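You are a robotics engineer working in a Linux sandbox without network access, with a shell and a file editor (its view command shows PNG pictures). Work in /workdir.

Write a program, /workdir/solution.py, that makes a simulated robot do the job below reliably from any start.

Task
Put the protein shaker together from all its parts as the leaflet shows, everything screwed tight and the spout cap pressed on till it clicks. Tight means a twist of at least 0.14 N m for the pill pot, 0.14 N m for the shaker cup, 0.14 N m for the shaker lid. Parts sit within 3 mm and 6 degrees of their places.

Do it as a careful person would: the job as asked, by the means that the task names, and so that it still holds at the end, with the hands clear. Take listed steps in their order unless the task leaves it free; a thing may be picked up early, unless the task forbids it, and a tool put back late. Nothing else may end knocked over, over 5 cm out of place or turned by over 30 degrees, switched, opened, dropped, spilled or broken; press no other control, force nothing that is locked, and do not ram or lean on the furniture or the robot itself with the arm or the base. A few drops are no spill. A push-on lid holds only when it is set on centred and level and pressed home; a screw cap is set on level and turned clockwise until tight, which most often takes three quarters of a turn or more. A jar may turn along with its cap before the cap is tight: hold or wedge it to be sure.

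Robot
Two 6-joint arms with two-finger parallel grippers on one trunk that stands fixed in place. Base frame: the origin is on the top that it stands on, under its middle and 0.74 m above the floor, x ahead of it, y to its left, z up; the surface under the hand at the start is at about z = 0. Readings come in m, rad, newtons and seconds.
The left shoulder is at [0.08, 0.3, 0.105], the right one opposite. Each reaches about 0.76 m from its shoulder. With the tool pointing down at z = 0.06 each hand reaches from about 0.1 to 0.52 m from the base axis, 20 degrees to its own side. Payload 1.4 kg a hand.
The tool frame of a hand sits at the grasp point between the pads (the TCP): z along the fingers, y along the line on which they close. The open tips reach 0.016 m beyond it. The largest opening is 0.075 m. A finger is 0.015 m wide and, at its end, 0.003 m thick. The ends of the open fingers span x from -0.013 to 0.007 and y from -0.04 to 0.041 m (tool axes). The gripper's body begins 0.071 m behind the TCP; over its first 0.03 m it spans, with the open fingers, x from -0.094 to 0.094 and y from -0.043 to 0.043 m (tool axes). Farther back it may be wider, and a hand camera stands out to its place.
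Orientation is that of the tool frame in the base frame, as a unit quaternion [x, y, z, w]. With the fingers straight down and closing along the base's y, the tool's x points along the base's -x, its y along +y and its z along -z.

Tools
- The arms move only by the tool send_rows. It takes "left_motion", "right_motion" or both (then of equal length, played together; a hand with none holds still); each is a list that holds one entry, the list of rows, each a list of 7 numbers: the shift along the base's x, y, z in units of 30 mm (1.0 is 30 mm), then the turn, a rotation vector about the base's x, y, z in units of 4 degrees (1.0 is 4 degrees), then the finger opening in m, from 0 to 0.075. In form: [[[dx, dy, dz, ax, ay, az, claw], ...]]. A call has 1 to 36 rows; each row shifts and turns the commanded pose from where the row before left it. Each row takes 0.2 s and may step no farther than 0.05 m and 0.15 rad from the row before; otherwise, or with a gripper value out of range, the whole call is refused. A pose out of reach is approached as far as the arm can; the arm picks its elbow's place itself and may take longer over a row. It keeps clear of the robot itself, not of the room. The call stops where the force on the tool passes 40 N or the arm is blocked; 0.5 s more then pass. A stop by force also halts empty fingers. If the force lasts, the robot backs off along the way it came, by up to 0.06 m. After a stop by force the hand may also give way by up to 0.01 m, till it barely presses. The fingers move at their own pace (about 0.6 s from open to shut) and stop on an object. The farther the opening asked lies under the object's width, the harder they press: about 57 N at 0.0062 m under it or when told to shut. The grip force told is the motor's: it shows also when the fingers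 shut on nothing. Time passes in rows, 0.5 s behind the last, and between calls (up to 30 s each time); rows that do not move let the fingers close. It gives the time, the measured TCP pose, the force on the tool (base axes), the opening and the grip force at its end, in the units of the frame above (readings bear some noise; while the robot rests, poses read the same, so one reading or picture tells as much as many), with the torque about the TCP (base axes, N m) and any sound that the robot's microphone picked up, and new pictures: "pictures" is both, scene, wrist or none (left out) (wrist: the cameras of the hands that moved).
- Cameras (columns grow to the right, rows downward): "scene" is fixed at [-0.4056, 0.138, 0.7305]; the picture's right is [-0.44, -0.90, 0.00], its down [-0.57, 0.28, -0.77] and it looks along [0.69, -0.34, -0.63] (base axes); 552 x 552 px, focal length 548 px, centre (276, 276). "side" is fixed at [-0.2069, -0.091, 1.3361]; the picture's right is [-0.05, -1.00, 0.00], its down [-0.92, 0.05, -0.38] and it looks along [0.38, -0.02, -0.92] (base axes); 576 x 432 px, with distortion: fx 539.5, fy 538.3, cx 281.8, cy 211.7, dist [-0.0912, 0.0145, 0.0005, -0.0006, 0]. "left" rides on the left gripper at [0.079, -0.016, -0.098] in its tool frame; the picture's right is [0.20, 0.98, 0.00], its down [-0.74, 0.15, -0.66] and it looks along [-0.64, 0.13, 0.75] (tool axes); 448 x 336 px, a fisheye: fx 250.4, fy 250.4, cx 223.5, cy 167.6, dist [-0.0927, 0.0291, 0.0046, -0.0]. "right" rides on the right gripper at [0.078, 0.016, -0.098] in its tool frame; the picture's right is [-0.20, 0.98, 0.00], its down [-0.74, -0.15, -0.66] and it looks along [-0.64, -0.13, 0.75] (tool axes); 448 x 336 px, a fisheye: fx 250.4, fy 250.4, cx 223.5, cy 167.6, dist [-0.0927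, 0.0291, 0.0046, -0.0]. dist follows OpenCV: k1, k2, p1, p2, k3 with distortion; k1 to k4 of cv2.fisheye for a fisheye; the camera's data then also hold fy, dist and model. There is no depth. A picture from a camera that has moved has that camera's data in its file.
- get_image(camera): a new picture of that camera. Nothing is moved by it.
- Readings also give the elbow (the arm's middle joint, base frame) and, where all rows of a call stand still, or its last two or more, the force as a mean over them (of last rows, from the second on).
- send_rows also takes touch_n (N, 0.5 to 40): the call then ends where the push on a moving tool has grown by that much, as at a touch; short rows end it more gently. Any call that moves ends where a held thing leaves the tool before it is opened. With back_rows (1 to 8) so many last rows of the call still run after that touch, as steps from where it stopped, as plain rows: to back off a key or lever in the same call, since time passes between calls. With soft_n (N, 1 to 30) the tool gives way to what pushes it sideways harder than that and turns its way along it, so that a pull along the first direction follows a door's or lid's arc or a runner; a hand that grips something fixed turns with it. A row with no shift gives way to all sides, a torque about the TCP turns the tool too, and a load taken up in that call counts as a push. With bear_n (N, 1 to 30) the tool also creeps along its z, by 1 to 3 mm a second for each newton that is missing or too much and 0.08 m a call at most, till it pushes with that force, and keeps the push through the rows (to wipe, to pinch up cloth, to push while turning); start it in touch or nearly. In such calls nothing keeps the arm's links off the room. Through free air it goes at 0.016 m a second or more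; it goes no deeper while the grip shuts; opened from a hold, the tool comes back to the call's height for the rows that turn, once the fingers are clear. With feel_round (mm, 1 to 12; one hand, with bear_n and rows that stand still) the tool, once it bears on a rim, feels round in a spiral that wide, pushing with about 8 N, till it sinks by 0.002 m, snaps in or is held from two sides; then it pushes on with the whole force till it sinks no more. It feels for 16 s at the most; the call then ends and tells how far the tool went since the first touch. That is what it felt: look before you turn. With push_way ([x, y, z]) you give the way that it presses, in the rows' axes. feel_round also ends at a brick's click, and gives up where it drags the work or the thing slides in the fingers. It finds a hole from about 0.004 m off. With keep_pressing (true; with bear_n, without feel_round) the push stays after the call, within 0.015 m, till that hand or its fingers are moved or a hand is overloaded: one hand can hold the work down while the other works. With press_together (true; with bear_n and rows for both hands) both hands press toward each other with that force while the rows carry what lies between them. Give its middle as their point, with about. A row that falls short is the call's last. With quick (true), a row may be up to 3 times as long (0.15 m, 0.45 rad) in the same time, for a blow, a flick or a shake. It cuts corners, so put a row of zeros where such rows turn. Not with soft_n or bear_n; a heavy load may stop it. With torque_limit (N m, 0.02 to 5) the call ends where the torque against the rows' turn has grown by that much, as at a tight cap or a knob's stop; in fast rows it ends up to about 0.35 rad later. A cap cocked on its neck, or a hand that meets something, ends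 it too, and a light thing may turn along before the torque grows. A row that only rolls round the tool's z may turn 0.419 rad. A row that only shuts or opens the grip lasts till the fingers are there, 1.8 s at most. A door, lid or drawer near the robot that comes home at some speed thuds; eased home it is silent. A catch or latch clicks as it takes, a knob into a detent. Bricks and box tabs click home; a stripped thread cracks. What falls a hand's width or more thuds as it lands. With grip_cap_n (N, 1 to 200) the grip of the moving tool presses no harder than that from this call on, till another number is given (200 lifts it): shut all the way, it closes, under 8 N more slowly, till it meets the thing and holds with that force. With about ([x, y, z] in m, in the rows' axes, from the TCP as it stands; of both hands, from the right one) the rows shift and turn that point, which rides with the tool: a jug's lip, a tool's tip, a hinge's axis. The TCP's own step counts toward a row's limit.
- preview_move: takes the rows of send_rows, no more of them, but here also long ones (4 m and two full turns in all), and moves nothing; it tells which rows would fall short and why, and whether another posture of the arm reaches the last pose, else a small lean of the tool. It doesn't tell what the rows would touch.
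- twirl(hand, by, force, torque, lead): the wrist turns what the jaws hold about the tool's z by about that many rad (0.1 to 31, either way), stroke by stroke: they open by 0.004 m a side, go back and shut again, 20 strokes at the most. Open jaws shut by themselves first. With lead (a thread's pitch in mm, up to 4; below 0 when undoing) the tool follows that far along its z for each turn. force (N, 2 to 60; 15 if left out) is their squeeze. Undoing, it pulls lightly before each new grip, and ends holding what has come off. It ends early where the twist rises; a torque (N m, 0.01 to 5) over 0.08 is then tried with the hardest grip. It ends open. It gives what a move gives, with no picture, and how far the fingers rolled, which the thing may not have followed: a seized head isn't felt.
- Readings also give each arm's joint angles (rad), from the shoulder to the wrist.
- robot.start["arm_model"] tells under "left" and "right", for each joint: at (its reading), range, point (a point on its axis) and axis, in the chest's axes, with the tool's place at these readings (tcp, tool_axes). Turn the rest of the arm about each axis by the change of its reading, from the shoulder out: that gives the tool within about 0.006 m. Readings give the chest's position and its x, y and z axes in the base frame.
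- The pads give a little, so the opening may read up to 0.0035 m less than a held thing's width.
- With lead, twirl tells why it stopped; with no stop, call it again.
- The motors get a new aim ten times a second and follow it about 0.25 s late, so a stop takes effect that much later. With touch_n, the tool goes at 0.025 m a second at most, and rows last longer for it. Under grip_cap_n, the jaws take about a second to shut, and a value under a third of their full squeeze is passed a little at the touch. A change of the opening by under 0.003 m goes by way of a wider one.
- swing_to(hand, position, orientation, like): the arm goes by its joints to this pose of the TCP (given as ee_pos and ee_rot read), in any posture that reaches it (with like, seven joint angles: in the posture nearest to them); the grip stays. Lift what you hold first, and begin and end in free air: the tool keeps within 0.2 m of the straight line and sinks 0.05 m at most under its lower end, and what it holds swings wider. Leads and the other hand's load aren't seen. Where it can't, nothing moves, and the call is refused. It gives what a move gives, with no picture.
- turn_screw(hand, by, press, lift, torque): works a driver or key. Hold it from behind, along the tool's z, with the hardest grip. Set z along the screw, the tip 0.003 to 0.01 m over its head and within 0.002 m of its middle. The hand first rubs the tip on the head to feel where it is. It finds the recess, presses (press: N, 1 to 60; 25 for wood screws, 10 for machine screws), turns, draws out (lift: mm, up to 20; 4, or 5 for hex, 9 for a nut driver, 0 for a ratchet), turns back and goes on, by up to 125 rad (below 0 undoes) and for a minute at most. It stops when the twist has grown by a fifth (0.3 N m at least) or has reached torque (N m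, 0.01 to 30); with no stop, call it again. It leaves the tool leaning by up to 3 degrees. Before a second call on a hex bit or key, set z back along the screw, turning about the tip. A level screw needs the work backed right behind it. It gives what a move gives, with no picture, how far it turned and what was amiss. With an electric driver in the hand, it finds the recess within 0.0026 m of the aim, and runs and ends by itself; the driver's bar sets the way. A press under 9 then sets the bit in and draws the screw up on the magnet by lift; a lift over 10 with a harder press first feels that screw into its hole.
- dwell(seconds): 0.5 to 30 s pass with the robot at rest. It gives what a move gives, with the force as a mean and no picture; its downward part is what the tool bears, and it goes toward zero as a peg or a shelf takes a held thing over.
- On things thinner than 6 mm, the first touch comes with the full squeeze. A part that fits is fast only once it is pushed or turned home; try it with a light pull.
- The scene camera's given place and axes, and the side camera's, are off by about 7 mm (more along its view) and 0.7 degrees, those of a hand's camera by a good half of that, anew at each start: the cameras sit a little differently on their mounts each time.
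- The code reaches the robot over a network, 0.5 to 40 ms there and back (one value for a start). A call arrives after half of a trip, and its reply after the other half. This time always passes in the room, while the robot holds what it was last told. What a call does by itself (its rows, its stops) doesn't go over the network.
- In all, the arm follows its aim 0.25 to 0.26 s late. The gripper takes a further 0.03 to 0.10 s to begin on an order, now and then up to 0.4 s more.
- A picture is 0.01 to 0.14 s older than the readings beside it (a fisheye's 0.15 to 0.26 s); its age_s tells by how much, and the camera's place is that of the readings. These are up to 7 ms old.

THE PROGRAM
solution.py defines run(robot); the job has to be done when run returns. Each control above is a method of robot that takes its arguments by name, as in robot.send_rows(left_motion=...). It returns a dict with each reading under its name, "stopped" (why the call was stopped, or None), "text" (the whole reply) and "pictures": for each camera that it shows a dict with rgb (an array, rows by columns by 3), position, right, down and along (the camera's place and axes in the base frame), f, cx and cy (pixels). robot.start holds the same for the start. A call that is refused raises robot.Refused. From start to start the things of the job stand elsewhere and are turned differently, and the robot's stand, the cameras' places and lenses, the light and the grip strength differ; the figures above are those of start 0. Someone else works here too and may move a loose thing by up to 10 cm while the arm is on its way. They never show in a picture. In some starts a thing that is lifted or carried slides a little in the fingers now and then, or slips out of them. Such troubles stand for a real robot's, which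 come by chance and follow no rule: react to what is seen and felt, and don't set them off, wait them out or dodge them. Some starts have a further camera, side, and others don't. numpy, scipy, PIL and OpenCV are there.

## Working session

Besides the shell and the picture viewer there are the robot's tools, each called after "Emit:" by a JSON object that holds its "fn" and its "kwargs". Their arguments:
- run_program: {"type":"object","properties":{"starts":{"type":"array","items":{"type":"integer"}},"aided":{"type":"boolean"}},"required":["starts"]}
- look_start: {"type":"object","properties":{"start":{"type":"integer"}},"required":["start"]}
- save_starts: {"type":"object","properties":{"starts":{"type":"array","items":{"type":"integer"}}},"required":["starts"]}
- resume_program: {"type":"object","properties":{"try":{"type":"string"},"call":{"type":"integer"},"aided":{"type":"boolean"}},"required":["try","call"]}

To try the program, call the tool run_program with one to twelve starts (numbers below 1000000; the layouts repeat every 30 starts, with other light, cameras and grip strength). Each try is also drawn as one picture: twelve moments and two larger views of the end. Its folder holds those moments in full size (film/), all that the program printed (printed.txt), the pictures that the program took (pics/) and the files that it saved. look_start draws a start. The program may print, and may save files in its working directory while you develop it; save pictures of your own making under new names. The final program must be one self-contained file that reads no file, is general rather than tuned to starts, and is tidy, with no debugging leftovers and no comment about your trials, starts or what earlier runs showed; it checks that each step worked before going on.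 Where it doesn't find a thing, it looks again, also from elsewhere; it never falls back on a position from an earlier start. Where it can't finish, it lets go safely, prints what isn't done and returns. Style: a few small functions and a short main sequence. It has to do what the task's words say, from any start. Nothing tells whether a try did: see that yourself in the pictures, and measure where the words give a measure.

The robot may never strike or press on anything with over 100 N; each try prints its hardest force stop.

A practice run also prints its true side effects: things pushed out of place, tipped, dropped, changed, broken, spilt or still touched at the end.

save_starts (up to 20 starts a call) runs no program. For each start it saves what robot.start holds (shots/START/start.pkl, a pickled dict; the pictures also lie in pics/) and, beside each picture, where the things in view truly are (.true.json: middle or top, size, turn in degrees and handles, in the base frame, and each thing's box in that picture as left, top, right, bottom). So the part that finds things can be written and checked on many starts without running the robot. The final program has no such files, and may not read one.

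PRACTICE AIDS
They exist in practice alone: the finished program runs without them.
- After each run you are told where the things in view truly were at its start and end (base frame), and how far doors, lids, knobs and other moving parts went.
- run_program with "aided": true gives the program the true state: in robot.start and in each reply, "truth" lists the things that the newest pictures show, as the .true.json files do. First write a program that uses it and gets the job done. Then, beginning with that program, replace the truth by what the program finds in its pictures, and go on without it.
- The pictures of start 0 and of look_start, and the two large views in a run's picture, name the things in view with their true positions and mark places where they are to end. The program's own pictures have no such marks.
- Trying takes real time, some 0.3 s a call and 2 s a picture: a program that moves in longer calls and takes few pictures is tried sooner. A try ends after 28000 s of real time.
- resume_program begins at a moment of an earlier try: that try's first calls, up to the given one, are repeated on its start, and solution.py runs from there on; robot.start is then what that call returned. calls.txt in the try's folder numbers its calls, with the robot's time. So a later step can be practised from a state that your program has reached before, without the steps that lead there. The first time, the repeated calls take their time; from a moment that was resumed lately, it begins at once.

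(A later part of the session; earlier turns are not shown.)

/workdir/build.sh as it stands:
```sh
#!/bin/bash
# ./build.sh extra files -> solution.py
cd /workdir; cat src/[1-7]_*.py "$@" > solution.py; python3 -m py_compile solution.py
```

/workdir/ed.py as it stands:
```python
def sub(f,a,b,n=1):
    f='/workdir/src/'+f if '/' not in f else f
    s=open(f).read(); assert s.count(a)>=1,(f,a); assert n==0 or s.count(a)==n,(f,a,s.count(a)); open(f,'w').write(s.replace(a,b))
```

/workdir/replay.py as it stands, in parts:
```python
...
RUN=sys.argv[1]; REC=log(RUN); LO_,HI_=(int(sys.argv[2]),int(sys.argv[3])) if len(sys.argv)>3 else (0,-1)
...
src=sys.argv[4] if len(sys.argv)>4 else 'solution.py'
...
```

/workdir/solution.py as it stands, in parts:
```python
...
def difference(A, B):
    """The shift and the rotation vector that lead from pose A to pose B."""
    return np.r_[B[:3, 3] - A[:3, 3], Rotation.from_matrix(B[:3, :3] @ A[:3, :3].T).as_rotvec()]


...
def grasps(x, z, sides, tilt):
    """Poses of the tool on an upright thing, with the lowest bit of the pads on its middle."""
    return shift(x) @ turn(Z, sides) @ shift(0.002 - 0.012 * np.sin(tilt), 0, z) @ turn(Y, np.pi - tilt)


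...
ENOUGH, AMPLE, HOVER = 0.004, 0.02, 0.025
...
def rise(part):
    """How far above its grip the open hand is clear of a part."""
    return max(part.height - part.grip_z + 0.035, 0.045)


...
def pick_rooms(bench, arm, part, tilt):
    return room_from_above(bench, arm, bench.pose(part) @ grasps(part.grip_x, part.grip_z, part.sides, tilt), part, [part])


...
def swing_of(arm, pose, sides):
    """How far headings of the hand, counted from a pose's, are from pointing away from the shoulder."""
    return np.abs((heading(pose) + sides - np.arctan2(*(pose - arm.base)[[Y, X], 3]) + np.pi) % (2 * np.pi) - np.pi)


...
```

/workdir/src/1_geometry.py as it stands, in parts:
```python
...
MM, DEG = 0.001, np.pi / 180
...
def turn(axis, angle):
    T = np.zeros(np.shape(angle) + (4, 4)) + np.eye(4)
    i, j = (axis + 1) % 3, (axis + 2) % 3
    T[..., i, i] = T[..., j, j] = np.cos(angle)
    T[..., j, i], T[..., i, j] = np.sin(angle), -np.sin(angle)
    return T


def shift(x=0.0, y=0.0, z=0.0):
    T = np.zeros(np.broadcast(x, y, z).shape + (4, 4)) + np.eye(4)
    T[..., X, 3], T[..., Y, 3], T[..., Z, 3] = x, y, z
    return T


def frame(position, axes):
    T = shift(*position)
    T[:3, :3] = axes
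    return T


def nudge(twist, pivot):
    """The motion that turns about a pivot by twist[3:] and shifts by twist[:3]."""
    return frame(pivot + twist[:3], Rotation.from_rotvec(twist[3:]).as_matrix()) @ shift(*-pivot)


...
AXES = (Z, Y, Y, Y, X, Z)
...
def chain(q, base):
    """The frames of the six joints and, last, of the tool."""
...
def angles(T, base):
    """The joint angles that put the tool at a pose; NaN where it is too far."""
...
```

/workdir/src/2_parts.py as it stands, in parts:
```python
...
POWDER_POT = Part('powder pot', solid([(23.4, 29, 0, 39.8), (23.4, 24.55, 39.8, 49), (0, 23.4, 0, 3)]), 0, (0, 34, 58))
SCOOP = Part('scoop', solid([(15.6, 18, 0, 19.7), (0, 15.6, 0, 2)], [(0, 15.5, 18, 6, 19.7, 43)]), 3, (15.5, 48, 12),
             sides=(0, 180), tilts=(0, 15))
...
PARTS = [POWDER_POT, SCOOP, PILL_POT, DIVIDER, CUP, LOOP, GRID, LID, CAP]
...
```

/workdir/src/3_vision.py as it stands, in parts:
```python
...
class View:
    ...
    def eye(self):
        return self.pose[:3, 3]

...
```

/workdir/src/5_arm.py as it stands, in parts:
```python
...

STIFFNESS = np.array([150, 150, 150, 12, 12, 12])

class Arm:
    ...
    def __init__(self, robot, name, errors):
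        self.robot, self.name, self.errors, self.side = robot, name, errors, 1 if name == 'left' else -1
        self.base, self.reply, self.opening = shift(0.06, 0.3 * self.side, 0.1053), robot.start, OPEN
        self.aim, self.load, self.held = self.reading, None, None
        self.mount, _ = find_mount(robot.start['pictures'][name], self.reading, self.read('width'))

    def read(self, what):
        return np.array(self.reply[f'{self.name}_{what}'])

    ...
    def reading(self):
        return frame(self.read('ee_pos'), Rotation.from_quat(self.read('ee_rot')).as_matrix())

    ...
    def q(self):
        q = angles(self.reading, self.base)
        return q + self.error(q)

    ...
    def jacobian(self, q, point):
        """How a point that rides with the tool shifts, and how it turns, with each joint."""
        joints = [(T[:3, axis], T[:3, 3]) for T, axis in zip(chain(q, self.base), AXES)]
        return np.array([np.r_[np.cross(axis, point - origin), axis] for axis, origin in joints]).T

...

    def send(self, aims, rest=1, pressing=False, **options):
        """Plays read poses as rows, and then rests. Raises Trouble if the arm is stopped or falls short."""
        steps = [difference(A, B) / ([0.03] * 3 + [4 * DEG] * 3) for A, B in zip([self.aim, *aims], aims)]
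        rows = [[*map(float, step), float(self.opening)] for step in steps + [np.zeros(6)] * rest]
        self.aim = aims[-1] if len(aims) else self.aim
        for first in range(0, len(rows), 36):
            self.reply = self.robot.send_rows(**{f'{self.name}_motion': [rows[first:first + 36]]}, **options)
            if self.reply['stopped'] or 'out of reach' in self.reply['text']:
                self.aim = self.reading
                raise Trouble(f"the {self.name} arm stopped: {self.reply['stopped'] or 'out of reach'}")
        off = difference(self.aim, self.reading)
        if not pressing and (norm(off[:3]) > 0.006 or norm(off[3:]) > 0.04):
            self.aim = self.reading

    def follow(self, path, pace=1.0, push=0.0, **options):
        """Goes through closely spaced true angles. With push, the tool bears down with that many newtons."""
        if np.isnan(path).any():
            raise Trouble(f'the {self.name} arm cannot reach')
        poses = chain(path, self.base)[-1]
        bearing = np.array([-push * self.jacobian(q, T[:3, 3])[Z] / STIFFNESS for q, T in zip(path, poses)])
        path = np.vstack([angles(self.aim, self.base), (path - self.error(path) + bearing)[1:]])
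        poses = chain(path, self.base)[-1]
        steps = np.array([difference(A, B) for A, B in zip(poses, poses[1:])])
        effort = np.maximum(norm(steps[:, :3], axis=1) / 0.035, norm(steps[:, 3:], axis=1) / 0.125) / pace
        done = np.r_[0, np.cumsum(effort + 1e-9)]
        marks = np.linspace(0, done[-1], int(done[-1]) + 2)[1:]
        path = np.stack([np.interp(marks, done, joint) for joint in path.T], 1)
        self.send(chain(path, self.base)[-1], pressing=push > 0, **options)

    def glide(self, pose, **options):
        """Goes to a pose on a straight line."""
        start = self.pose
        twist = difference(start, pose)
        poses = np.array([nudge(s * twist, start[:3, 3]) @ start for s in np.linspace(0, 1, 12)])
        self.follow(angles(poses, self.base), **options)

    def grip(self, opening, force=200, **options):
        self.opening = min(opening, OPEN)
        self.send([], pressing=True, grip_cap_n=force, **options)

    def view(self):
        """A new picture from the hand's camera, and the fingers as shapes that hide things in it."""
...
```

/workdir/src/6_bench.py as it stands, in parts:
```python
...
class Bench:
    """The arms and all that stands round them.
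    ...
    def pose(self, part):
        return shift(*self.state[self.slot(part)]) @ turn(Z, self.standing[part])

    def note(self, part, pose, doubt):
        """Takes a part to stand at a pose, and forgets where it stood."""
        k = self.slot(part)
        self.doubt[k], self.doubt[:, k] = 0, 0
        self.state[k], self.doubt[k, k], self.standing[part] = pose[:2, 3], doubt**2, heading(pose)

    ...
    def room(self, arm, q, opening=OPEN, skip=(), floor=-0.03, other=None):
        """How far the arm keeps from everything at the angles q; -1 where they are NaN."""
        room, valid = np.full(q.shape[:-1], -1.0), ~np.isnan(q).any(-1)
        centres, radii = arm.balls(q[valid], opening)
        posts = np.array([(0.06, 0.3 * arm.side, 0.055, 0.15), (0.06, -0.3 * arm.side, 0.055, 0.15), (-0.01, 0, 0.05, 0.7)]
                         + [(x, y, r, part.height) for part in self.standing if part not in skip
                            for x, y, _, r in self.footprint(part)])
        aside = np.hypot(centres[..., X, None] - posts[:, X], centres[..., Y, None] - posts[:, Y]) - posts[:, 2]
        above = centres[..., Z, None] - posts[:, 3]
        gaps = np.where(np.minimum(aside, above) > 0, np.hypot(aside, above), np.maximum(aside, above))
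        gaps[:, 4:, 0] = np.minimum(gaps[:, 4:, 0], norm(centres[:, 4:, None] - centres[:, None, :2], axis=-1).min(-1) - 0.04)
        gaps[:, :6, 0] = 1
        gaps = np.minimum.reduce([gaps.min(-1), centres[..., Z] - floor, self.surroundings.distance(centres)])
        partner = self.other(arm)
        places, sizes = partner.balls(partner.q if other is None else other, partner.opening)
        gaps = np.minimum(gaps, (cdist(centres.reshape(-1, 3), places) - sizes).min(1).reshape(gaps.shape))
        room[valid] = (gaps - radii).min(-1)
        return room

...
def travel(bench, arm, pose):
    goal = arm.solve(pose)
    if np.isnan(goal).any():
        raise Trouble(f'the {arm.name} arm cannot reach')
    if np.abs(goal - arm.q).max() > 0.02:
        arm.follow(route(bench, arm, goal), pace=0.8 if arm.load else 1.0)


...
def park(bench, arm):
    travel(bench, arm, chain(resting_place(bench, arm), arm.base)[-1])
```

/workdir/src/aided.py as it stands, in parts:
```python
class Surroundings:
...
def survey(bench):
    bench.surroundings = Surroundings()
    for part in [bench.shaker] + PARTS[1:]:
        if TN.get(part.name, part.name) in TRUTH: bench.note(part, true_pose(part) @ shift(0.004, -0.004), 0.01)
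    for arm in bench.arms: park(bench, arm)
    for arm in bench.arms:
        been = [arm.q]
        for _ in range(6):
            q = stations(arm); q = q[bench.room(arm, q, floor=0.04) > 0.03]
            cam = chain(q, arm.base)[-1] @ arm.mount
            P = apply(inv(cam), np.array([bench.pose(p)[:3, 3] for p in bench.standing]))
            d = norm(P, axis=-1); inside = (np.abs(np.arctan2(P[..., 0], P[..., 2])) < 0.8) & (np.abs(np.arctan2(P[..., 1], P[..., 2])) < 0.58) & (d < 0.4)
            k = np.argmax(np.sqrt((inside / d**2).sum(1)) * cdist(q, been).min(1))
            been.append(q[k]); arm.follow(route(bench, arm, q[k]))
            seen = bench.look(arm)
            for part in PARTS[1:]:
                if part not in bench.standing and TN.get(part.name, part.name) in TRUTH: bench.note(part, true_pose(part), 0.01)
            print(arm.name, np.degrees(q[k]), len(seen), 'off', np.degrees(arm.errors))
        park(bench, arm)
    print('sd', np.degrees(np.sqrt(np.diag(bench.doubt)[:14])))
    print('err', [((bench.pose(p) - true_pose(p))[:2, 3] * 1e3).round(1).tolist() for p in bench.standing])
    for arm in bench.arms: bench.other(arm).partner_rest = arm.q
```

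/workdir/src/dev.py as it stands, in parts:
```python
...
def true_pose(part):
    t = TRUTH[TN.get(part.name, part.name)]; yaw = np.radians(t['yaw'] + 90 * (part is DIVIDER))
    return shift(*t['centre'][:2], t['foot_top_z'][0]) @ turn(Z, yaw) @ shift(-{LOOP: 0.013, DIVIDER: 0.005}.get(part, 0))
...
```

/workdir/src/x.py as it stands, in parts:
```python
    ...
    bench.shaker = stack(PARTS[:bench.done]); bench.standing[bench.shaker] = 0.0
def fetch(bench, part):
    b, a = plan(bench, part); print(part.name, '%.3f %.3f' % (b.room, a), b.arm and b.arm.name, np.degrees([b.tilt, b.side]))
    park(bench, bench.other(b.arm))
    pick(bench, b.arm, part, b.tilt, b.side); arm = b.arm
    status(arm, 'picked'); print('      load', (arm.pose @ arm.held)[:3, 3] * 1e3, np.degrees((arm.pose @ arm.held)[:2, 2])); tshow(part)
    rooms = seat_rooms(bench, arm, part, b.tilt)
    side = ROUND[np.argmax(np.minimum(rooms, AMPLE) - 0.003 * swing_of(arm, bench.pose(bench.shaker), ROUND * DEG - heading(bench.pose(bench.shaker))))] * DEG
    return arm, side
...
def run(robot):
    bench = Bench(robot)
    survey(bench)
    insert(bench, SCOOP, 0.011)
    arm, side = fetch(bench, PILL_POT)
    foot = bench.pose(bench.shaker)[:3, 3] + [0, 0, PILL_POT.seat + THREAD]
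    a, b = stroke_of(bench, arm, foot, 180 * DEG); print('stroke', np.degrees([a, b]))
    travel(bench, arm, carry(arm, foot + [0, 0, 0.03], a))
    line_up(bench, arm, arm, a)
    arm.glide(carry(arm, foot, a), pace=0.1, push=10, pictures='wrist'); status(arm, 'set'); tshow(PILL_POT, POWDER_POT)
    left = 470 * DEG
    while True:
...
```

Emit:
{"fn": "run_program", "kwargs": {"starts": [4], "aided": true}}

```text
start 4: the program ran to its end; ended at 92 s after 48 calls; force stops 0; side effects: none; picture: runs/011_start4/film.png
truly, at the start (base frame, m): powder pot middle [0.359, -0.123, 0.025], turned -166.0 degrees; powder scoop middle [0.441, -0.208, 0.022], turned 38.0 degrees; pill divider middle [0.087, -0.089, 0.012], turned 60.0 degrees; carry loop middle [0.513, -0.154, 0.004], turned -172.0 degrees; mixing grid middle [0.276, -0.175, 0.01], turned -145.0 degrees; pill pot middle [0.292, -0.041, 0.019], turned 173.0 degrees; shaker cup middle [0.252, -0.427, 0.081], turned -76.0 degrees; shaker lid middle [0.405, -0.288, 0.016], turned -116.0 degrees; spout cap middle [0.185, -0.096, 0.01], turned 129.0 degrees; red day pod middle [0.544, -0.482, 0.014], turned -41.0 degrees; green day pod middle [0.602, -0.424, 0.014], turned -48.0 degrees; blue day pod middle [0.66, -0.366, 0.014], turned -39.0 degrees; leaflet middle [0.522, 0.083, 0.133], turned -45.0 degrees; yellow day pod middle [0.593, -0.531, 0.014], turned -43.0 degrees; purple day pod middle [0.651, -0.473, 0.014], turned -47.0 degrees; pink day pod middle [0.709, -0.415, 0.014], turned -42.0 degrees
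truly, at the end (base frame, m): powder pot middle [0.358, -0.125, 0.025], turned -166.0 degrees; powder scoop middle [0.358, -0.123, 0.026], turned 29.0 degrees; pill divider middle [0.087, -0.089, 0.012], turned 60.0 degrees; carry loop middle [0.513, -0.154, 0.004], turned -172.0 degrees; mixing grid middle [0.276, -0.175, 0.01], turned -145.0 degrees; pill pot middle [0.315, 0.017, 0.019], turned 173.0 degrees; shaker cup middle [0.252, -0.427, 0.081], turned -76.0 degrees; shaker lid middle [0.405, -0.288, 0.016], turned -116.0 degrees; spout cap middle [0.185, -0.096, 0.01], turned 129.0 degrees; leaflet middle [0.522, 0.083, 0.133], turned -45.0 degrees
.5 -18.1 -63.7] 7 off [ 0.7  0.  -0.6  0.4  0.6 -3.2  0.3]
right [ 85.1 -28.1 118.9  80.5  18.1  63.7] 5 off [ 0.6 -0.1 -0.3  0.1  0.3 -3.3  0.5]
right [ 40.  -15.6 112.2  63.4   0.   -0. ] 6 off [ 0.4 -0.1 -0.3  0.1  0.4 -3.5  0.8]
right [ 71.8 -18.5 114.3  84.2  -0.  -48.2] 5 off [ 0.5 -0.1 -0.3  0.2  0.4 -3.3  0.6]
sd [0.1 0.3 0.4 0.3 0.2 0.2 0.3 0.2 0.2 0.1 0.1 0.1 0.1 0.2]
err [[1.5, -0.5], [1.9, -0.8], [0.2, 1.0], [-1.5, 0.6], [-1.1, -2.1], [2.2, -0.0], [0.3, -0.1], [0.3, -1.6], [-0.5, 0.1]]
scoop 0.020 0.062 right [0. 0.]
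   #35 r picked p [ 455.2 -198.1   93. ] hd 37.6 e [-0.4 -0.2 -0. ] [ 0.1 -0.   0.1] F [-4.2 -1.5 -1. ] T [-0.03, -0.03, 0.0] w 0.0107 57.1
      load [ 441.5 -208.2   49.5] [-1.  -0.6]
      true scoop [ 443. -209.   45.] yaw 36.0 tilt 1
      off [ 1.5 -3.  -1.9] [0.2 0.4]
      true scoop [ 361. -126.   59.] yaw 29.0 tilt 1 | shaker [ 359. -123.    0.] yaw -166.0 tilt 0
   #38 r  p [ 374.8 -116.3  107.5] hd 30.3 e [-0.7 -1.7 -0.6] [-0.2  0.3  0.3] F [ 0.  -0.6 -0.8] T [-0.04, 0.0, 0.02] w 0.0107 56.5
      off [-0.8 -1.9 -0.3] [0.3 0.7]
      true scoop [ 359. -125.   53.] yaw 29.0 tilt 1 | shaker [ 359. -123.    0.] yaw -166.0 tilt 0
   #40 r  p [ 373.  -114.8  101.4] hd 30.4 e [-0.3 -1.1 -0.1] [-0.4  0.3  0.4] F [3.8 2.5 0.7] T [-0.03, 0.0, 0.0] w 0.0107 56.9
      off [-1.  -0.4 -0.5] [0.4 0.2]
      true scoop [ 359. -123.   49.] yaw 29.0 tilt 1 | shaker [ 359. -123.    0.] yaw -166.0 tilt 0
   #42 r  p [ 373.5 -114.7   96.7] hd 30.0 e [-0.2 -1.2 -1.2] [-0.3  0.4  0. ] F [3.2 1.9 0.4] T [-0.05, -0.01, 0.02] w 0.0107 57.2
   #43 r down p [ 373.8 -114.6   65.2] hd 30.0 e [0. 0. 0.] [0. 0. 0.] F [ 3.9  2.1 14.6] T [-0.02, -0.11, 0.0] w 0.0107 57.1
      true scoop [ 360. -123.   19.] yaw 29.0 tilt 0 | shaker [ 359. -123.    0.] yaw -166.0 tilt 0
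      true scoop [ 358. -123.    4.] yaw 29.0 tilt 0 | shaker [ 358. -125.    0.] yaw -166.0 tilt 0
pill pot 0.020 0.065 right [   0. -120.]
Traceback (most recent call last):
  File "solution.py", line 984, in run
    try: _run(Spy(robot))
         ~~~~^^^^^^^^^^^^
  File "solution.py", line 917, in run
    arm, side = fetch(bench, PILL_POT)
                ~~~~~^^^^^^^^^^^^^^^^^
  File "solution.py", line 901, in fetch
    pick(bench, b.arm, part, b.tilt, b.side); arm = b.arm
    ~~~~^^^^^^^^^^^^^^^^^^^^^^^^^^^^^^^^^^^^
  File "solution.py", line 703, in pick
    raise Trouble(f'the {part.name} is not where it was')
<run_path>.Trouble: the pill pot is not where it was

calls 49 cpu 5
```

```bash
cd /workdir && python3 - <<'EOF'
from ed import *
sub('x.py','''def fetch(bench, part):
    b, a =''','''def fetch(bench, part):
    try: return fetch0(bench, part)
    except Trouble as t:
        print(t); bench.robot.get_image(camera='scene'); bench.note(part, true_pose(part), 0.01); return fetch0(bench, part)
def fetch0(bench, part):
    b, a =''')
sub('x.py',"SCOOP, 0.011","SCOOP, 0.013")
sub('2_parts.py',"3, (15.5, 48, 12)","4, (15.5, 50, 12)")
sub('aided.py',"            print(arm.name, np.degrees(q[k]), len(seen), 'off', np.degrees(arm.errors))\n","        print(arm.name, 'off', np.degrees(arm.errors))\n")
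sub('aided.py',"    print('sd', np.degrees(np.sqrt(np.diag(bench.doubt)[:14])))\n","")
EOF
./build.sh src/aided.py src/x.py src/dev.py
```

```text
(no output)
```

Emit:
{"fn": "run_program", "kwargs": {"starts": [4], "aided": true}}

```text
start 4: the program ran to its end; ended at 111 s after 65 calls; force stops 1, the hardest at 40 N; side effects: shake pill pot is still touched; picture: runs/012_start4/film.png
truly, at the start (base frame, m): powder pot middle [0.359, -0.123, 0.025], turned -166.0 degrees; powder scoop middle [0.441, -0.208, 0.022], turned 38.0 degrees; pill divider middle [0.087, -0.089, 0.012], turned 60.0 degrees; carry loop middle [0.513, -0.154, 0.004], turned -172.0 degrees; mixing grid middle [0.276, -0.175, 0.01], turned -145.0 degrees; pill pot middle [0.292, -0.041, 0.019], turned 173.0 degrees; shaker cup middle [0.252, -0.427, 0.081], turned -76.0 degrees; shaker lid middle [0.405, -0.288, 0.016], turned -116.0 degrees; spout cap middle [0.185, -0.096, 0.01], turned 129.0 degrees; red day pod middle [0.544, -0.482, 0.014], turned -41.0 degrees; green day pod middle [0.602, -0.424, 0.014], turned -48.0 degrees; blue day pod middle [0.66, -0.366, 0.014], turned -39.0 degrees; leaflet middle [0.522, 0.083, 0.133], turned -45.0 degrees; yellow day pod middle [0.593, -0.531, 0.014], turned -43.0 degrees; purple day pod middle [0.651, -0.473, 0.014], turned -47.0 degrees; pink day pod middle [0.709, -0.415, 0.014], turned -42.0 degrees
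truly, at the end (base frame, m): powder pot middle [0.366, -0.116, 0.025], turned 166.0 degrees; powder scoop middle [0.363, -0.118, 0.026], turned 8.0 degrees; pill divider middle [0.087, -0.089, 0.012], turned 60.0 degrees; carry loop middle [0.513, -0.154, 0.004], turned -172.0 degrees; mixing grid middle [0.276, -0.175, 0.01], turned -145.0 degrees; pill pot middle [0.366, -0.117, 0.064], turned -149.0 degrees; shaker cup middle [0.252, -0.427, 0.081], turned -76.0 degrees; shaker lid middle [0.405, -0.288, 0.016], turned -116.0 degrees; spout cap middle [0.185, -0.096, 0.01], turned 129.0 degrees; leaflet middle [0.522, 0.083, 0.133], turned -45.0 degrees; blue day pod middle [0.66, -0.366, 0.014], turned -39.0 degrees; green day pod middle [0.602, -0.424, 0.014], turned -48.0 degrees; red day pod middle [0.544, -0.482, 0.014], turned -41.0 degrees; orange day pod middle [0.742, -0.332, 0.014], turned -50.0 degrees
 pot 0.020 0.065 right [   0. -120.]
   #56 r picked p [294.1 -38.4  70.3] hd 53.0 e [-0.  -0.5 -2. ] [-0.1  0.  -0. ] F [ 0.1  0.  -1.4] T [0.02, 0.0, -0.02] w 0.0566 56.6
      load [293.1 -39.8  49.7] [ 0.3 -0.4]
      true pill pot [293. -39.  47.] yaw 173.0 tilt 0
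stroke [120.5 -59.5]
      off [-0.8  1.  -2.4] [-0.7  0.1]
      true pill pot [ 358. -121.   62.] yaw -120.0 tilt 1 | shaker [ 359. -123.    0.] yaw -166.0 tilt 0
   #59 r  p [ 359.1 -121.7   86.2] hd 120.3 e [-0.6  0.   0.7] [ 0.1 -0.1 -0.2] F [-0.1  0.3  0.7] T [0.01, 0.03, -0.05] w 0.0566 56.5
      off [-0.6 -1.3 -0.5] [-0.2  0.2]
      true pill pot [ 358. -124.   58.] yaw -120.0 tilt 0 | shaker [ 359. -123.    0.] yaw -166.0 tilt 0
   #61 r  p [ 359.6 -124.    81.7] hd 120.6 e [-0.6 -1.4  1.1] [-0.2 -0.2  0.1] F [0.2 0.2 0.3] T [0.03, 0.04, -0.05] w 0.0566 56.8
      off [-0.5 -1.8  2.9] [-0.2  0.2]
      true pill pot [ 358. -124.   55.] yaw -120.0 tilt 0 | shaker [ 359. -123.    0.] yaw -166.0 tilt 0
   #63 r  p [ 359.9 -124.2   79.1] hd 120.6 e [-0.4 -1.4  0.9] [-0.2 -0.2  0.1] F [ 0.8  0.9 -0.1] T [-0.02, 0.02, -0.03] w 0.0566 56.4
   #64 r set p [ 357.1 -124.5   67. ] hd 120.6 e [ 4.  -3.8 11.6] [-1.  -2.1  0.2] F [-3.7  1.3 24.8] T [0.4, -0.46, 0.07] w 0.0566 57.2
      true pill pot [ 358. -124.   49.] yaw -120.0 tilt 0 | powder pot [ 360. -123.    0.] yaw -166.0 tilt 2
   #65 TEXT stops so far: 1, the hardest at 40 N / stopped in row 6 (right hand): the force on the tool passed its limit at 40 N (the readings are from after the stop); the commanded pose is now the measured one
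olution.py", line 929, in run
    turn_load(arm, foot, a, e, 12, pictures='wrist'); status(arm, 'turned'); tshow(PILL_POT, POWDER_POT)
    ~~~~~~~~~^^^^^^^^^^^^^^^^^^^^^^^^^^^^^^^^^^^^^^^
  File "solution.py", line 852, in turn_load
    arm.follow(angles(np.array(poses), arm.base), push=push, **options)
    ~~~~~~~~~~^^^^^^^^^^^^^^^^^^^^^^^^^^^^^^^^^^^^^^^^^^^^^^^^^^^^^^^^^
  File "solution.py", line 429, in follow
    self.send(chain(path, self.base)[-1], pressing=push > 0, **options)
    ~~~~~~~~~^^^^^^^^^^^^^^^^^^^^^^^^^^^^^^^^^^^^^^^^^^^^^^^^^^^^^^^^^^
  File "solution.py", line 411, in send
    raise Trouble(f"the {self.name} arm stopped: {self.reply['stopped'] or 'out of reach'}")
<run_path>.Trouble: the right arm stopped: stopped in row 6 (right hand): the force on the tool passed its limit at 40 N (the readings are from after the stop); the commanded pose is now the measured one

calls 66 cpu 6
```

```bash
cd /workdir && cat runs/012_start4/printed.txt | head -32
```

```text
left off [ 0.6  0.6 -0.2  2.1 -0.1  1.1  0.8]
right off [ 0.5 -0.  -0.3  0.1  0.4 -3.3  0.7]
err [[1.9, -0.1], [2.0, -0.5], [0.8, 1.7], [-1.2, 1.4], [-1.6, -1.0], [2.5, -0.1], [0.5, 0.4], [0.1, -1.2], [-0.1, 1.0]]
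scoop 0.017 0.063 right [15.  0.]
the scoop is not where it was
   #31 TEXT taken
scoop 0.020 0.063 right [0. 0.]
   #38 r picked p [ 373.9 -217.1   93.2] hd 39.4 e [-0.3 -0.6 -1.8] [ 0.3 -0.   0.3] F [-0.6  0.7 -1.9] T [0.0, -0.04, 0.04] w 0.0107 57.1
      load [ 360.1 -228.7   46.1] [-0.4 -0.2]
      true scoop [ 360. -227.   42.] yaw 40.0 tilt 0
      off [ 1.8 -0.4 -0.6] [0.3 0.2]
      true scoop [ 362. -123.   60.] yaw 31.0 tilt 1 | shaker [ 359. -123.    0.] yaw -166.0 tilt 0
   #41 r  p [ 377.1 -114.8  112. ] hd 30.0 e [ 0.3 -1.2  0.1] [-0.1  0.1  0. ] F [1.1 0.1 0.2] T [-0.01, 0.0, -0.03] w 0.0107 57.3
      off [-0.8 -1.9 -1.3] [0.5 0.4]
      true scoop [ 359. -125.   52.] yaw 31.0 tilt 1 | shaker [ 359. -123.    0.] yaw -166.0 tilt 0
   #43 r  p [ 375.  -116.3  103.6] hd 30.0 e [-0.2 -1.7 -1.1] [-0.3  0.5  0. ] F [3.2 1.9 1.1] T [0.01, -0.01, -0.01] w 0.0107 57.1
      off [ 0.1 -1.5 -1.2] [0.1 0.1]
      true scoop [ 360. -124.   48.] yaw 31.0 tilt 1 | shaker [ 359. -123.    0.] yaw -166.0 tilt 0
   #45 r  p [ 375.7 -116.1   99.9] hd 30.0 e [ 0.3 -1.4 -1.2] [-0.1  0.2  0. ] F [3.5 2.8 1.7] T [-0.03, 0.01, -0.01] w 0.0107 56.8
   #46 r down p [ 375.6 -115.7   67.2] hd 30.0 e [ 0. -1.  2.] [-0.1  0.1  0. ] F [0.7 0.8 0.9] T [-0.03, 0.03, 0.01] w 0.0107 56.6
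      true scoop [ 360. -124.   16.] yaw 31.0 tilt 1 | shaker [ 359. -123.    0.] yaw -166.0 tilt 0
      true scoop [ 359. -125.    4.] yaw 31.0 tilt 0 | shaker [ 359. -123.    0.] yaw -166.0 tilt 0
pill pot 0.020 0.065 right [   0. -120.]
   #56 r picked p [294.1 -38.4  70.3] hd 53.0 e [-0.  -0.5 -2. ] [-0.1  0.  -0. ] F [ 0.1  0.  -1.4] T [0.02, 0.0, -0.02] w 0.0566 56.6
      load [293.1 -39.8  49.7] [ 0.3 -0.4]
      true pill pot [293. -39.  47.] yaw 173.0 tilt 0
stroke [120.5 -59.5]
      off [-0.8  1.  -2.4] [-0.7  0.1]
      true pill pot [ 358. -121.   62.] yaw -120.0 tilt 1 | shaker [ 359. -123.    0.] yaw -166.0 tilt 0
   #59 r  p [ 359.1 -121.7   86.2] hd 120.3 e [-0.6  0.   0.7] [ 0.1 -0.1 -0.2] F [-0.1  0.3  0.7] T [0.01, 0.03, -0.05] w 0.0566 56.5
      off [-0.6 -1.3 -0.5] [-0.2  0.2]
      true pill pot [ 358. -124.   58.] yaw -120.0 tilt 0 | shaker [ 359. -123.    0.] yaw -166.0 tilt 0
```

```bash
cd /workdir && cat > stiff.py <<'EOF'
import sys; from tools import *
exec(open('src/1_geometry.py').read())
np.set_printoptions(precision=2,suppress=True,linewidth=200)
D=[]
for run in sys.argv[1:]:
  L=log(run)
  for h,side in (('left',1),('right',-1)):
    rd=lambda r:frame(r[h+'_ee_pos'],Rotation.from_quat(r[h+'_ee_rot']).as_matrix()); base=shift(0.06,0.3*side,0.1053)
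    aim=rd(L[0][2])
    for name,kw,r in L[1:]:
        if h+'_motion' not in kw: continue
        for row in kw[h+'_motion'][0]: aim=nudge(np.array(row[:6])*([0.03]*3+[4*DEG]*3),aim[:3,3])@aim
        if r['stopped']: aim=rd(r); continue
        q=angles(rd(r),base); F=chain(q,base); p=F[-1][:3,3]
        J=np.array([np.r_[np.cross(T[:3,a],p-T[:3,3]),T[:3,a]] for T,a in zip(F,AXES)]).T
        D.append(np.r_[angles(aim,base)-q,-J.T@np.r_[r[h+'_force'],r[h+'_ft_torque']]])
D=np.array(D); D=D[np.isfinite(D).all(1)]
for j in range(6):
    a=np.polyfit(D[:,j],D[:,6+j],1); print(j,'K',a,'corr %.2f'%np.corrcoef(D[:,j],D[:,6+j])[0,1],'dq mrad pct',np.percentile(D[:,j]*1e3,[2,16,50,84,98]),'tau',np.percentile(D[:,6+j],[2,16,50,84,98]))
k=np.argmax(np.abs(D[:,7])); print(D[k,:6]*1e3,D[k,6:])
EOF
python3 stiff.py 010_start4 011_start4 012_start4
```

```text
0 K [ 6.95 -0.03] corr 0.09 dq mrad pct [-3.73 -1.18  1.    3.78  7.19] tau [-0.41 -0.22 -0.02  0.15  0.4 ]
1 K [102.02  -0.06] corr 0.45 dq mrad pct [-6.12 -2.2   1.6   5.77 10.9 ] tau [-0.72 -0.43  0.05  0.35  1.58]
2 K [41.54  0.18] corr 0.24 dq mrad pct [-12.14  -7.96  -1.69   3.84  10.42] tau [-1.43 -1.01  0.26  0.88  2.17]
3 K [-20.33  -0.01] corr -0.19 dq mrad pct [-10.96  -6.6    0.6    5.88   9.58] tau [-1.14 -0.67  0.04  0.57  1.25]
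4 K [5.11 0.01] corr 0.24 dq mrad pct [-6.88 -3.23 -0.02  5.68  9.39] tau [-0.26 -0.09  0.02  0.11  0.21]
5 K [ 3.28 -0.01] corr 0.23 dq mrad pct [-7.02 -2.13  2.3   6.74 11.69] tau [-0.13 -0.05  0.    0.05  0.17]
[ -1.85  22.93  11.55 -15.33 -36.34   0.94] [-1.09  8.4   5.82 -0.21 -0.45 -0.06]
```

```bash
cd /workdir && cat > src/y.py <<'EOF'
def run(robot):
    bench = Bench(robot); bench.surroundings = Surroundings(); arm = bench.arms[1]
    for part in [bench.shaker] + PARTS[1:]: bench.note(part, true_pose(part), 0.01)
    T = shift(0.21, -0.2, 0.1) @ turn(Z, 0.6) @ turn(Y, np.pi - 20 * DEG); arm.opening = 0
    travel(bench, arm, T); arm.send([], rest=3)
    for ax in range(3):
        A = arm.aim; p0 = arm.reading[:3, 3]; out = []
        for s in (1, 2, 3, 4, 5, 4, 3, 2, 1, 0, -1, 0):
            arm.send([shift(*np.eye(3)[ax] * s * MM) @ A], rest=0, pressing=True); out.append(np.r_[(arm.reading[:3, 3] - p0) * 1e3, arm.read('force')[ax]])
        print('axis', ax); print(np.array(out).T)
    for tilt in (0, 30):
        T = shift(0.27, -0.27, 0.06) @ turn(Z, 0.2) @ turn(Y, np.pi - tilt * DEG)
        arm.glide(T); arm.glide(shift(z=-0.038) @ T, pace=0.3); A = arm.aim
        for s in range(0, 22, 3):
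            arm.send([shift(z=-s * MM) @ A], rest=2, pressing=True); q = angles(arm.reading, arm.base)
            print(s, (angles(arm.aim, arm.base) - q) * 1e3, (-arm.jacobian(q, arm.reading[:3, 3]).T @ np.r_[arm.read('force'), arm.read('ft_torque')] * 10), arm.read('force'), arm.reading[:3, 3] * 1e3)
            if arm.read('force')[2] > 27: break
        arm.glide(T)
EOF
./build.sh src/aided.py src/y.py src/dev.py
```

```text
(no output)
```

Emit:
{"fn": "run_program", "kwargs": {"starts": [4], "aided": true}}

```text
start 4: the program ran to its end; ended at 46 s after 50 calls; force stops 0; side effects: none; picture: runs/013_start4/film.png
truly, at the start (base frame, m): powder pot middle [0.359, -0.123, 0.025], turned -166.0 degrees; powder scoop middle [0.441, -0.208, 0.022], turned 38.0 degrees; pill divider middle [0.087, -0.089, 0.012], turned 60.0 degrees; carry loop middle [0.513, -0.154, 0.004], turned -172.0 degrees; mixing grid middle [0.276, -0.175, 0.01], turned -145.0 degrees; pill pot middle [0.292, -0.041, 0.019], turned 173.0 degrees; shaker cup middle [0.252, -0.427, 0.081], turned -76.0 degrees; shaker lid middle [0.405, -0.288, 0.016], turned -116.0 degrees; spout cap middle [0.185, -0.096, 0.01], turned 129.0 degrees; red day pod middle [0.544, -0.482, 0.014], turned -41.0 degrees; green day pod middle [0.602, -0.424, 0.014], turned -48.0 degrees; blue day pod middle [0.66, -0.366, 0.014], turned -39.0 degrees; leaflet middle [0.522, 0.083, 0.133], turned -45.0 degrees; yellow day pod middle [0.593, -0.531, 0.014], turned -43.0 degrees; purple day pod middle [0.651, -0.473, 0.014], turned -47.0 degrees; pink day pod middle [0.709, -0.415, 0.014], turned -42.0 degrees
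truly, at the end (base frame, m): powder pot middle [0.359, -0.123, 0.025], turned -166.0 degrees; powder scoop middle [0.441, -0.208, 0.022], turned 38.0 degrees; pill divider middle [0.087, -0.089, 0.012], turned 60.0 degrees; carry loop middle [0.513, -0.154, 0.004], turned -172.0 degrees; mixing grid middle [0.276, -0.175, 0.01], turned -145.0 degrees; pill pot middle [0.292, -0.041, 0.019], turned 173.0 degrees; shaker cup middle [0.252, -0.427, 0.081], turned -76.0 degrees; shaker lid middle [0.405, -0.288, 0.016], turned -116.0 degrees; spout cap middle [0.185, -0.096, 0.01], turned 129.0 degrees; leaflet middle [0.522, 0.083, 0.133], turned -45.0 degrees; red day pod middle [0.544, -0.482, 0.014], turned -41.0 degrees; green day pod middle [0.602, -0.424, 0.014], turned -48.0 degrees; blue day pod middle [0.66, -0.366, 0.014], turned -39.0 degrees; yellow day pod middle [0.593, -0.531, 0.014], turned -43.0 degrees; purple day pod middle [0.651, -0.473, 0.014], turned -47.0 degrees
  2.3  2.3  2.   1.8 -0.1 -0.2 -1.6 -1.6]
 [ 0.  -0.5 -0.3 -0.2 -1.3 -1.3 -1.1 -0.9 -0.2 -0.2  0.2  0.2]
 [ 0.  -0.1  0.3  0.2 -0.2 -0.2  0.8  0.9  0.3  0.3  1.2  1.2]
 [ 2.  -0.8 -1.1 -1.4 -0.9 -0.9  1.   0.5  1.7  1.   1.9  1.6]]
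axis 1
[[ 0.  -0.9 -0.7 -0.6 -1.  -0.8 -0.8 -0.5  0.2  0.2  0.2  0.1]
 [ 0.3  1.7  2.2  3.1  5.   4.2  4.   2.1  1.1 -0.2 -1.  -0.9]
 [-0.4 -0.6 -1.1 -0.7 -0.1 -0.2  0.1 -0.5 -0.1  0.1 -0.6 -0.5]
 [-1.8 -1.7 -1.3 -1.8 -1.8  1.7  2.   0.8  2.1  2.1  1.7  1.4]]
axis 2
[[-0.5  0.4  0.2  0.1 -0.3 -0.1 -0.3 -0.6 -0.9 -0.3 -0.7 -0.1]
 [ 0.4  0.6  1.1  0.4  0.5  0.2 -0.4  0.3  0.1  0.   0.1 -0.1]
 [ 0.4  1.2  2.4  4.1  4.7  4.2  2.7  2.   0.5 -0.1 -1.3 -0.5]
 [-1.7 -1.9 -1.3 -2.6 -1.9  1.   0.9  1.7  2.2  1.1  1.7 -2.2]]
0 [ 2.6  8.  -3.4 -0.3  5.8  5. ] [-0.1  1.6  0.5 -1.6  0.4 -0.3] [-0.4  0.1  1.1] [ 269.4 -269.9   22.9]
3 [ 0.6  8.7 -3.7 -0.7  5.8  4.9] [-0.   3.4  4.6  0.2 -0.5  0.5] [ 0.5 -0.1  1.7] [ 269.2 -269.5   20. ]
6 [ 1.4  7.9 -5.1  1.5  5.8  3.7] [-1.6  1.7  2.9  1.   1.4  0.3] [0.4 0.6 0.6] [ 269.2 -269.6   16.5]
9 [-1.3  9.3  2.3 -9.4  3.9  3. ] [-1.9 14.  11.5 -4.6  1.7 -0.4] [-0.8  0.8  7.5] [ 269.3 -269.3   15.6]
12 [ -1.4  12.9   9.2 -22.    4.    2.9] [ 0.9 37.2 42.1 -2.9 -0.8  0.3] [ 2.6 -0.1 18.7] [ 269.1 -269.3   15.1]
15 [ -2.1  16.3  11.3 -35.5   2.4   2.2] [-2.1 48.4 51.7 -6.5  1.  -0.1] [ 2.1  1.2 24.8] [ 267.  -269.7   13.7]
18 [  0.1  19.4  13.5 -44.8   2.6   2.4] [-0.8 56.3 61.5 -6.2 -0.1 -0.3] [ 3.1  0.9 28.6] [ 266.  -270.3   12.1]
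   #50 TEXT right hand out of reach, approached as far as the arm can: row 1 (row 1: the arm would meet the robot's body; short by 0.009 m and 0.017 rad)
Traceback (most recent call last):
  File "solution.py", line 941, in run
    try: _run(Spy(robot))
         ~~~~^^^^^^^^^^^^
  File "solution.py", line 905, in run
    arm.glide(T); arm.glide(shift(z=-0.038) @ T, pace=0.3); A = arm.aim
                  ~~~~~~~~~^^^^^^^^^^^^^^^^^^^^^^^^^^^^^^^
  File "solution.py", line 436, in glide
    self.follow(angles(poses, self.base), **options)
    ~~~~~~~~~~~^^^^^^^^^^^^^^^^^^^^^^^^^^^^^^^^^^^^^
  File "solution.py", line 429, in follow
    self.send(chain(path, self.base)[-1], pressing=push > 0, **options)
    ~~~~~~~~~^^^^^^^^^^^^^^^^^^^^^^^^^^^^^^^^^^^^^^^^^^^^^^^^^^^^^^^^^^
  File "solution.py", line 411, in send
    raise Trouble(f"the {self.name} arm stopped: {self.reply['stopped'] or 'out of reach'}")
<run_path>.Trouble: the right arm stopped: out of reach

calls 51 cpu 1
```

```bash
cd /workdir && python3 - <<'EOF'
from ed import *
sub('5_arm.py',"[150, 150, 150, 12, 12, 12]","[400, 480, 320, 13, 13, 13]")
sub('5_arm.py',"def send(self, aims, rest=1, pressing=False, **options):","def send(self, aims, rest=1, **options):")
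sub('5_arm.py','''        off = difference(self.aim, self.reading)
        if not pressing and (norm(off[:3]) > 0.006 or norm(off[3:]) > 0.04):
            self.aim = self.reading
''','')
sub('5_arm.py',"pressing=push > 0, ","")
sub('5_arm.py',"pressing=True, ","")
sub('5_arm.py',"        self.aim, self.load, self.held = self.reading, None, None\n","        self.aim, self.target, self.load, self.held = self.reading, self.pose, None, None\n")
sub('5_arm.py',"                self.aim = self.reading\n","                self.aim, self.target = self.reading, self.pose\n")
sub('5_arm.py',"        bearing = np.array(","        self.target = poses[-1]\n        bearing = np.array(")
sub('5_arm.py',"        start = self.pose\n","        start = self.target\n")
sub('6_bench.py',"pace=0.8 if arm.load else 1.0)\n","pace=0.8 if arm.load else 1.0, rest=2)\n        arm.aim = arm.reading\n")
sub('6_bench.py',"0.055, 0.15)","0.062, 0.15)",2)
EOF
cat > src/y.py <<'EOF'
def run(robot):
    bench = Bench(robot); survey(bench)
    for arm in bench.arms:
        for part in list(bench.standing):
            for tilt in (10 * DEG, 32 * DEG):
                bench.note(part, true_pose(part), 0.002)
                rooms = pick_rooms(bench, arm, part, tilt)
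                k = np.argmax(np.minimum(rooms, AMPLE) - 0.003 * swing_of(arm, bench.pose(part), part.sides))
                if rooms[k] > 0.005:
                    try: travel(bench, arm, shift(z=rise(part)) @ bench.pose(part) @ grasps(part.grip_x, part.grip_z, part.sides[k], tilt)); arm.view()
                    except Trouble as t: print(part.name, t)
        park(bench, arm)
EOF
./build.sh src/aided.py src/y.py src/dev.py
```

```text
(no output)
```

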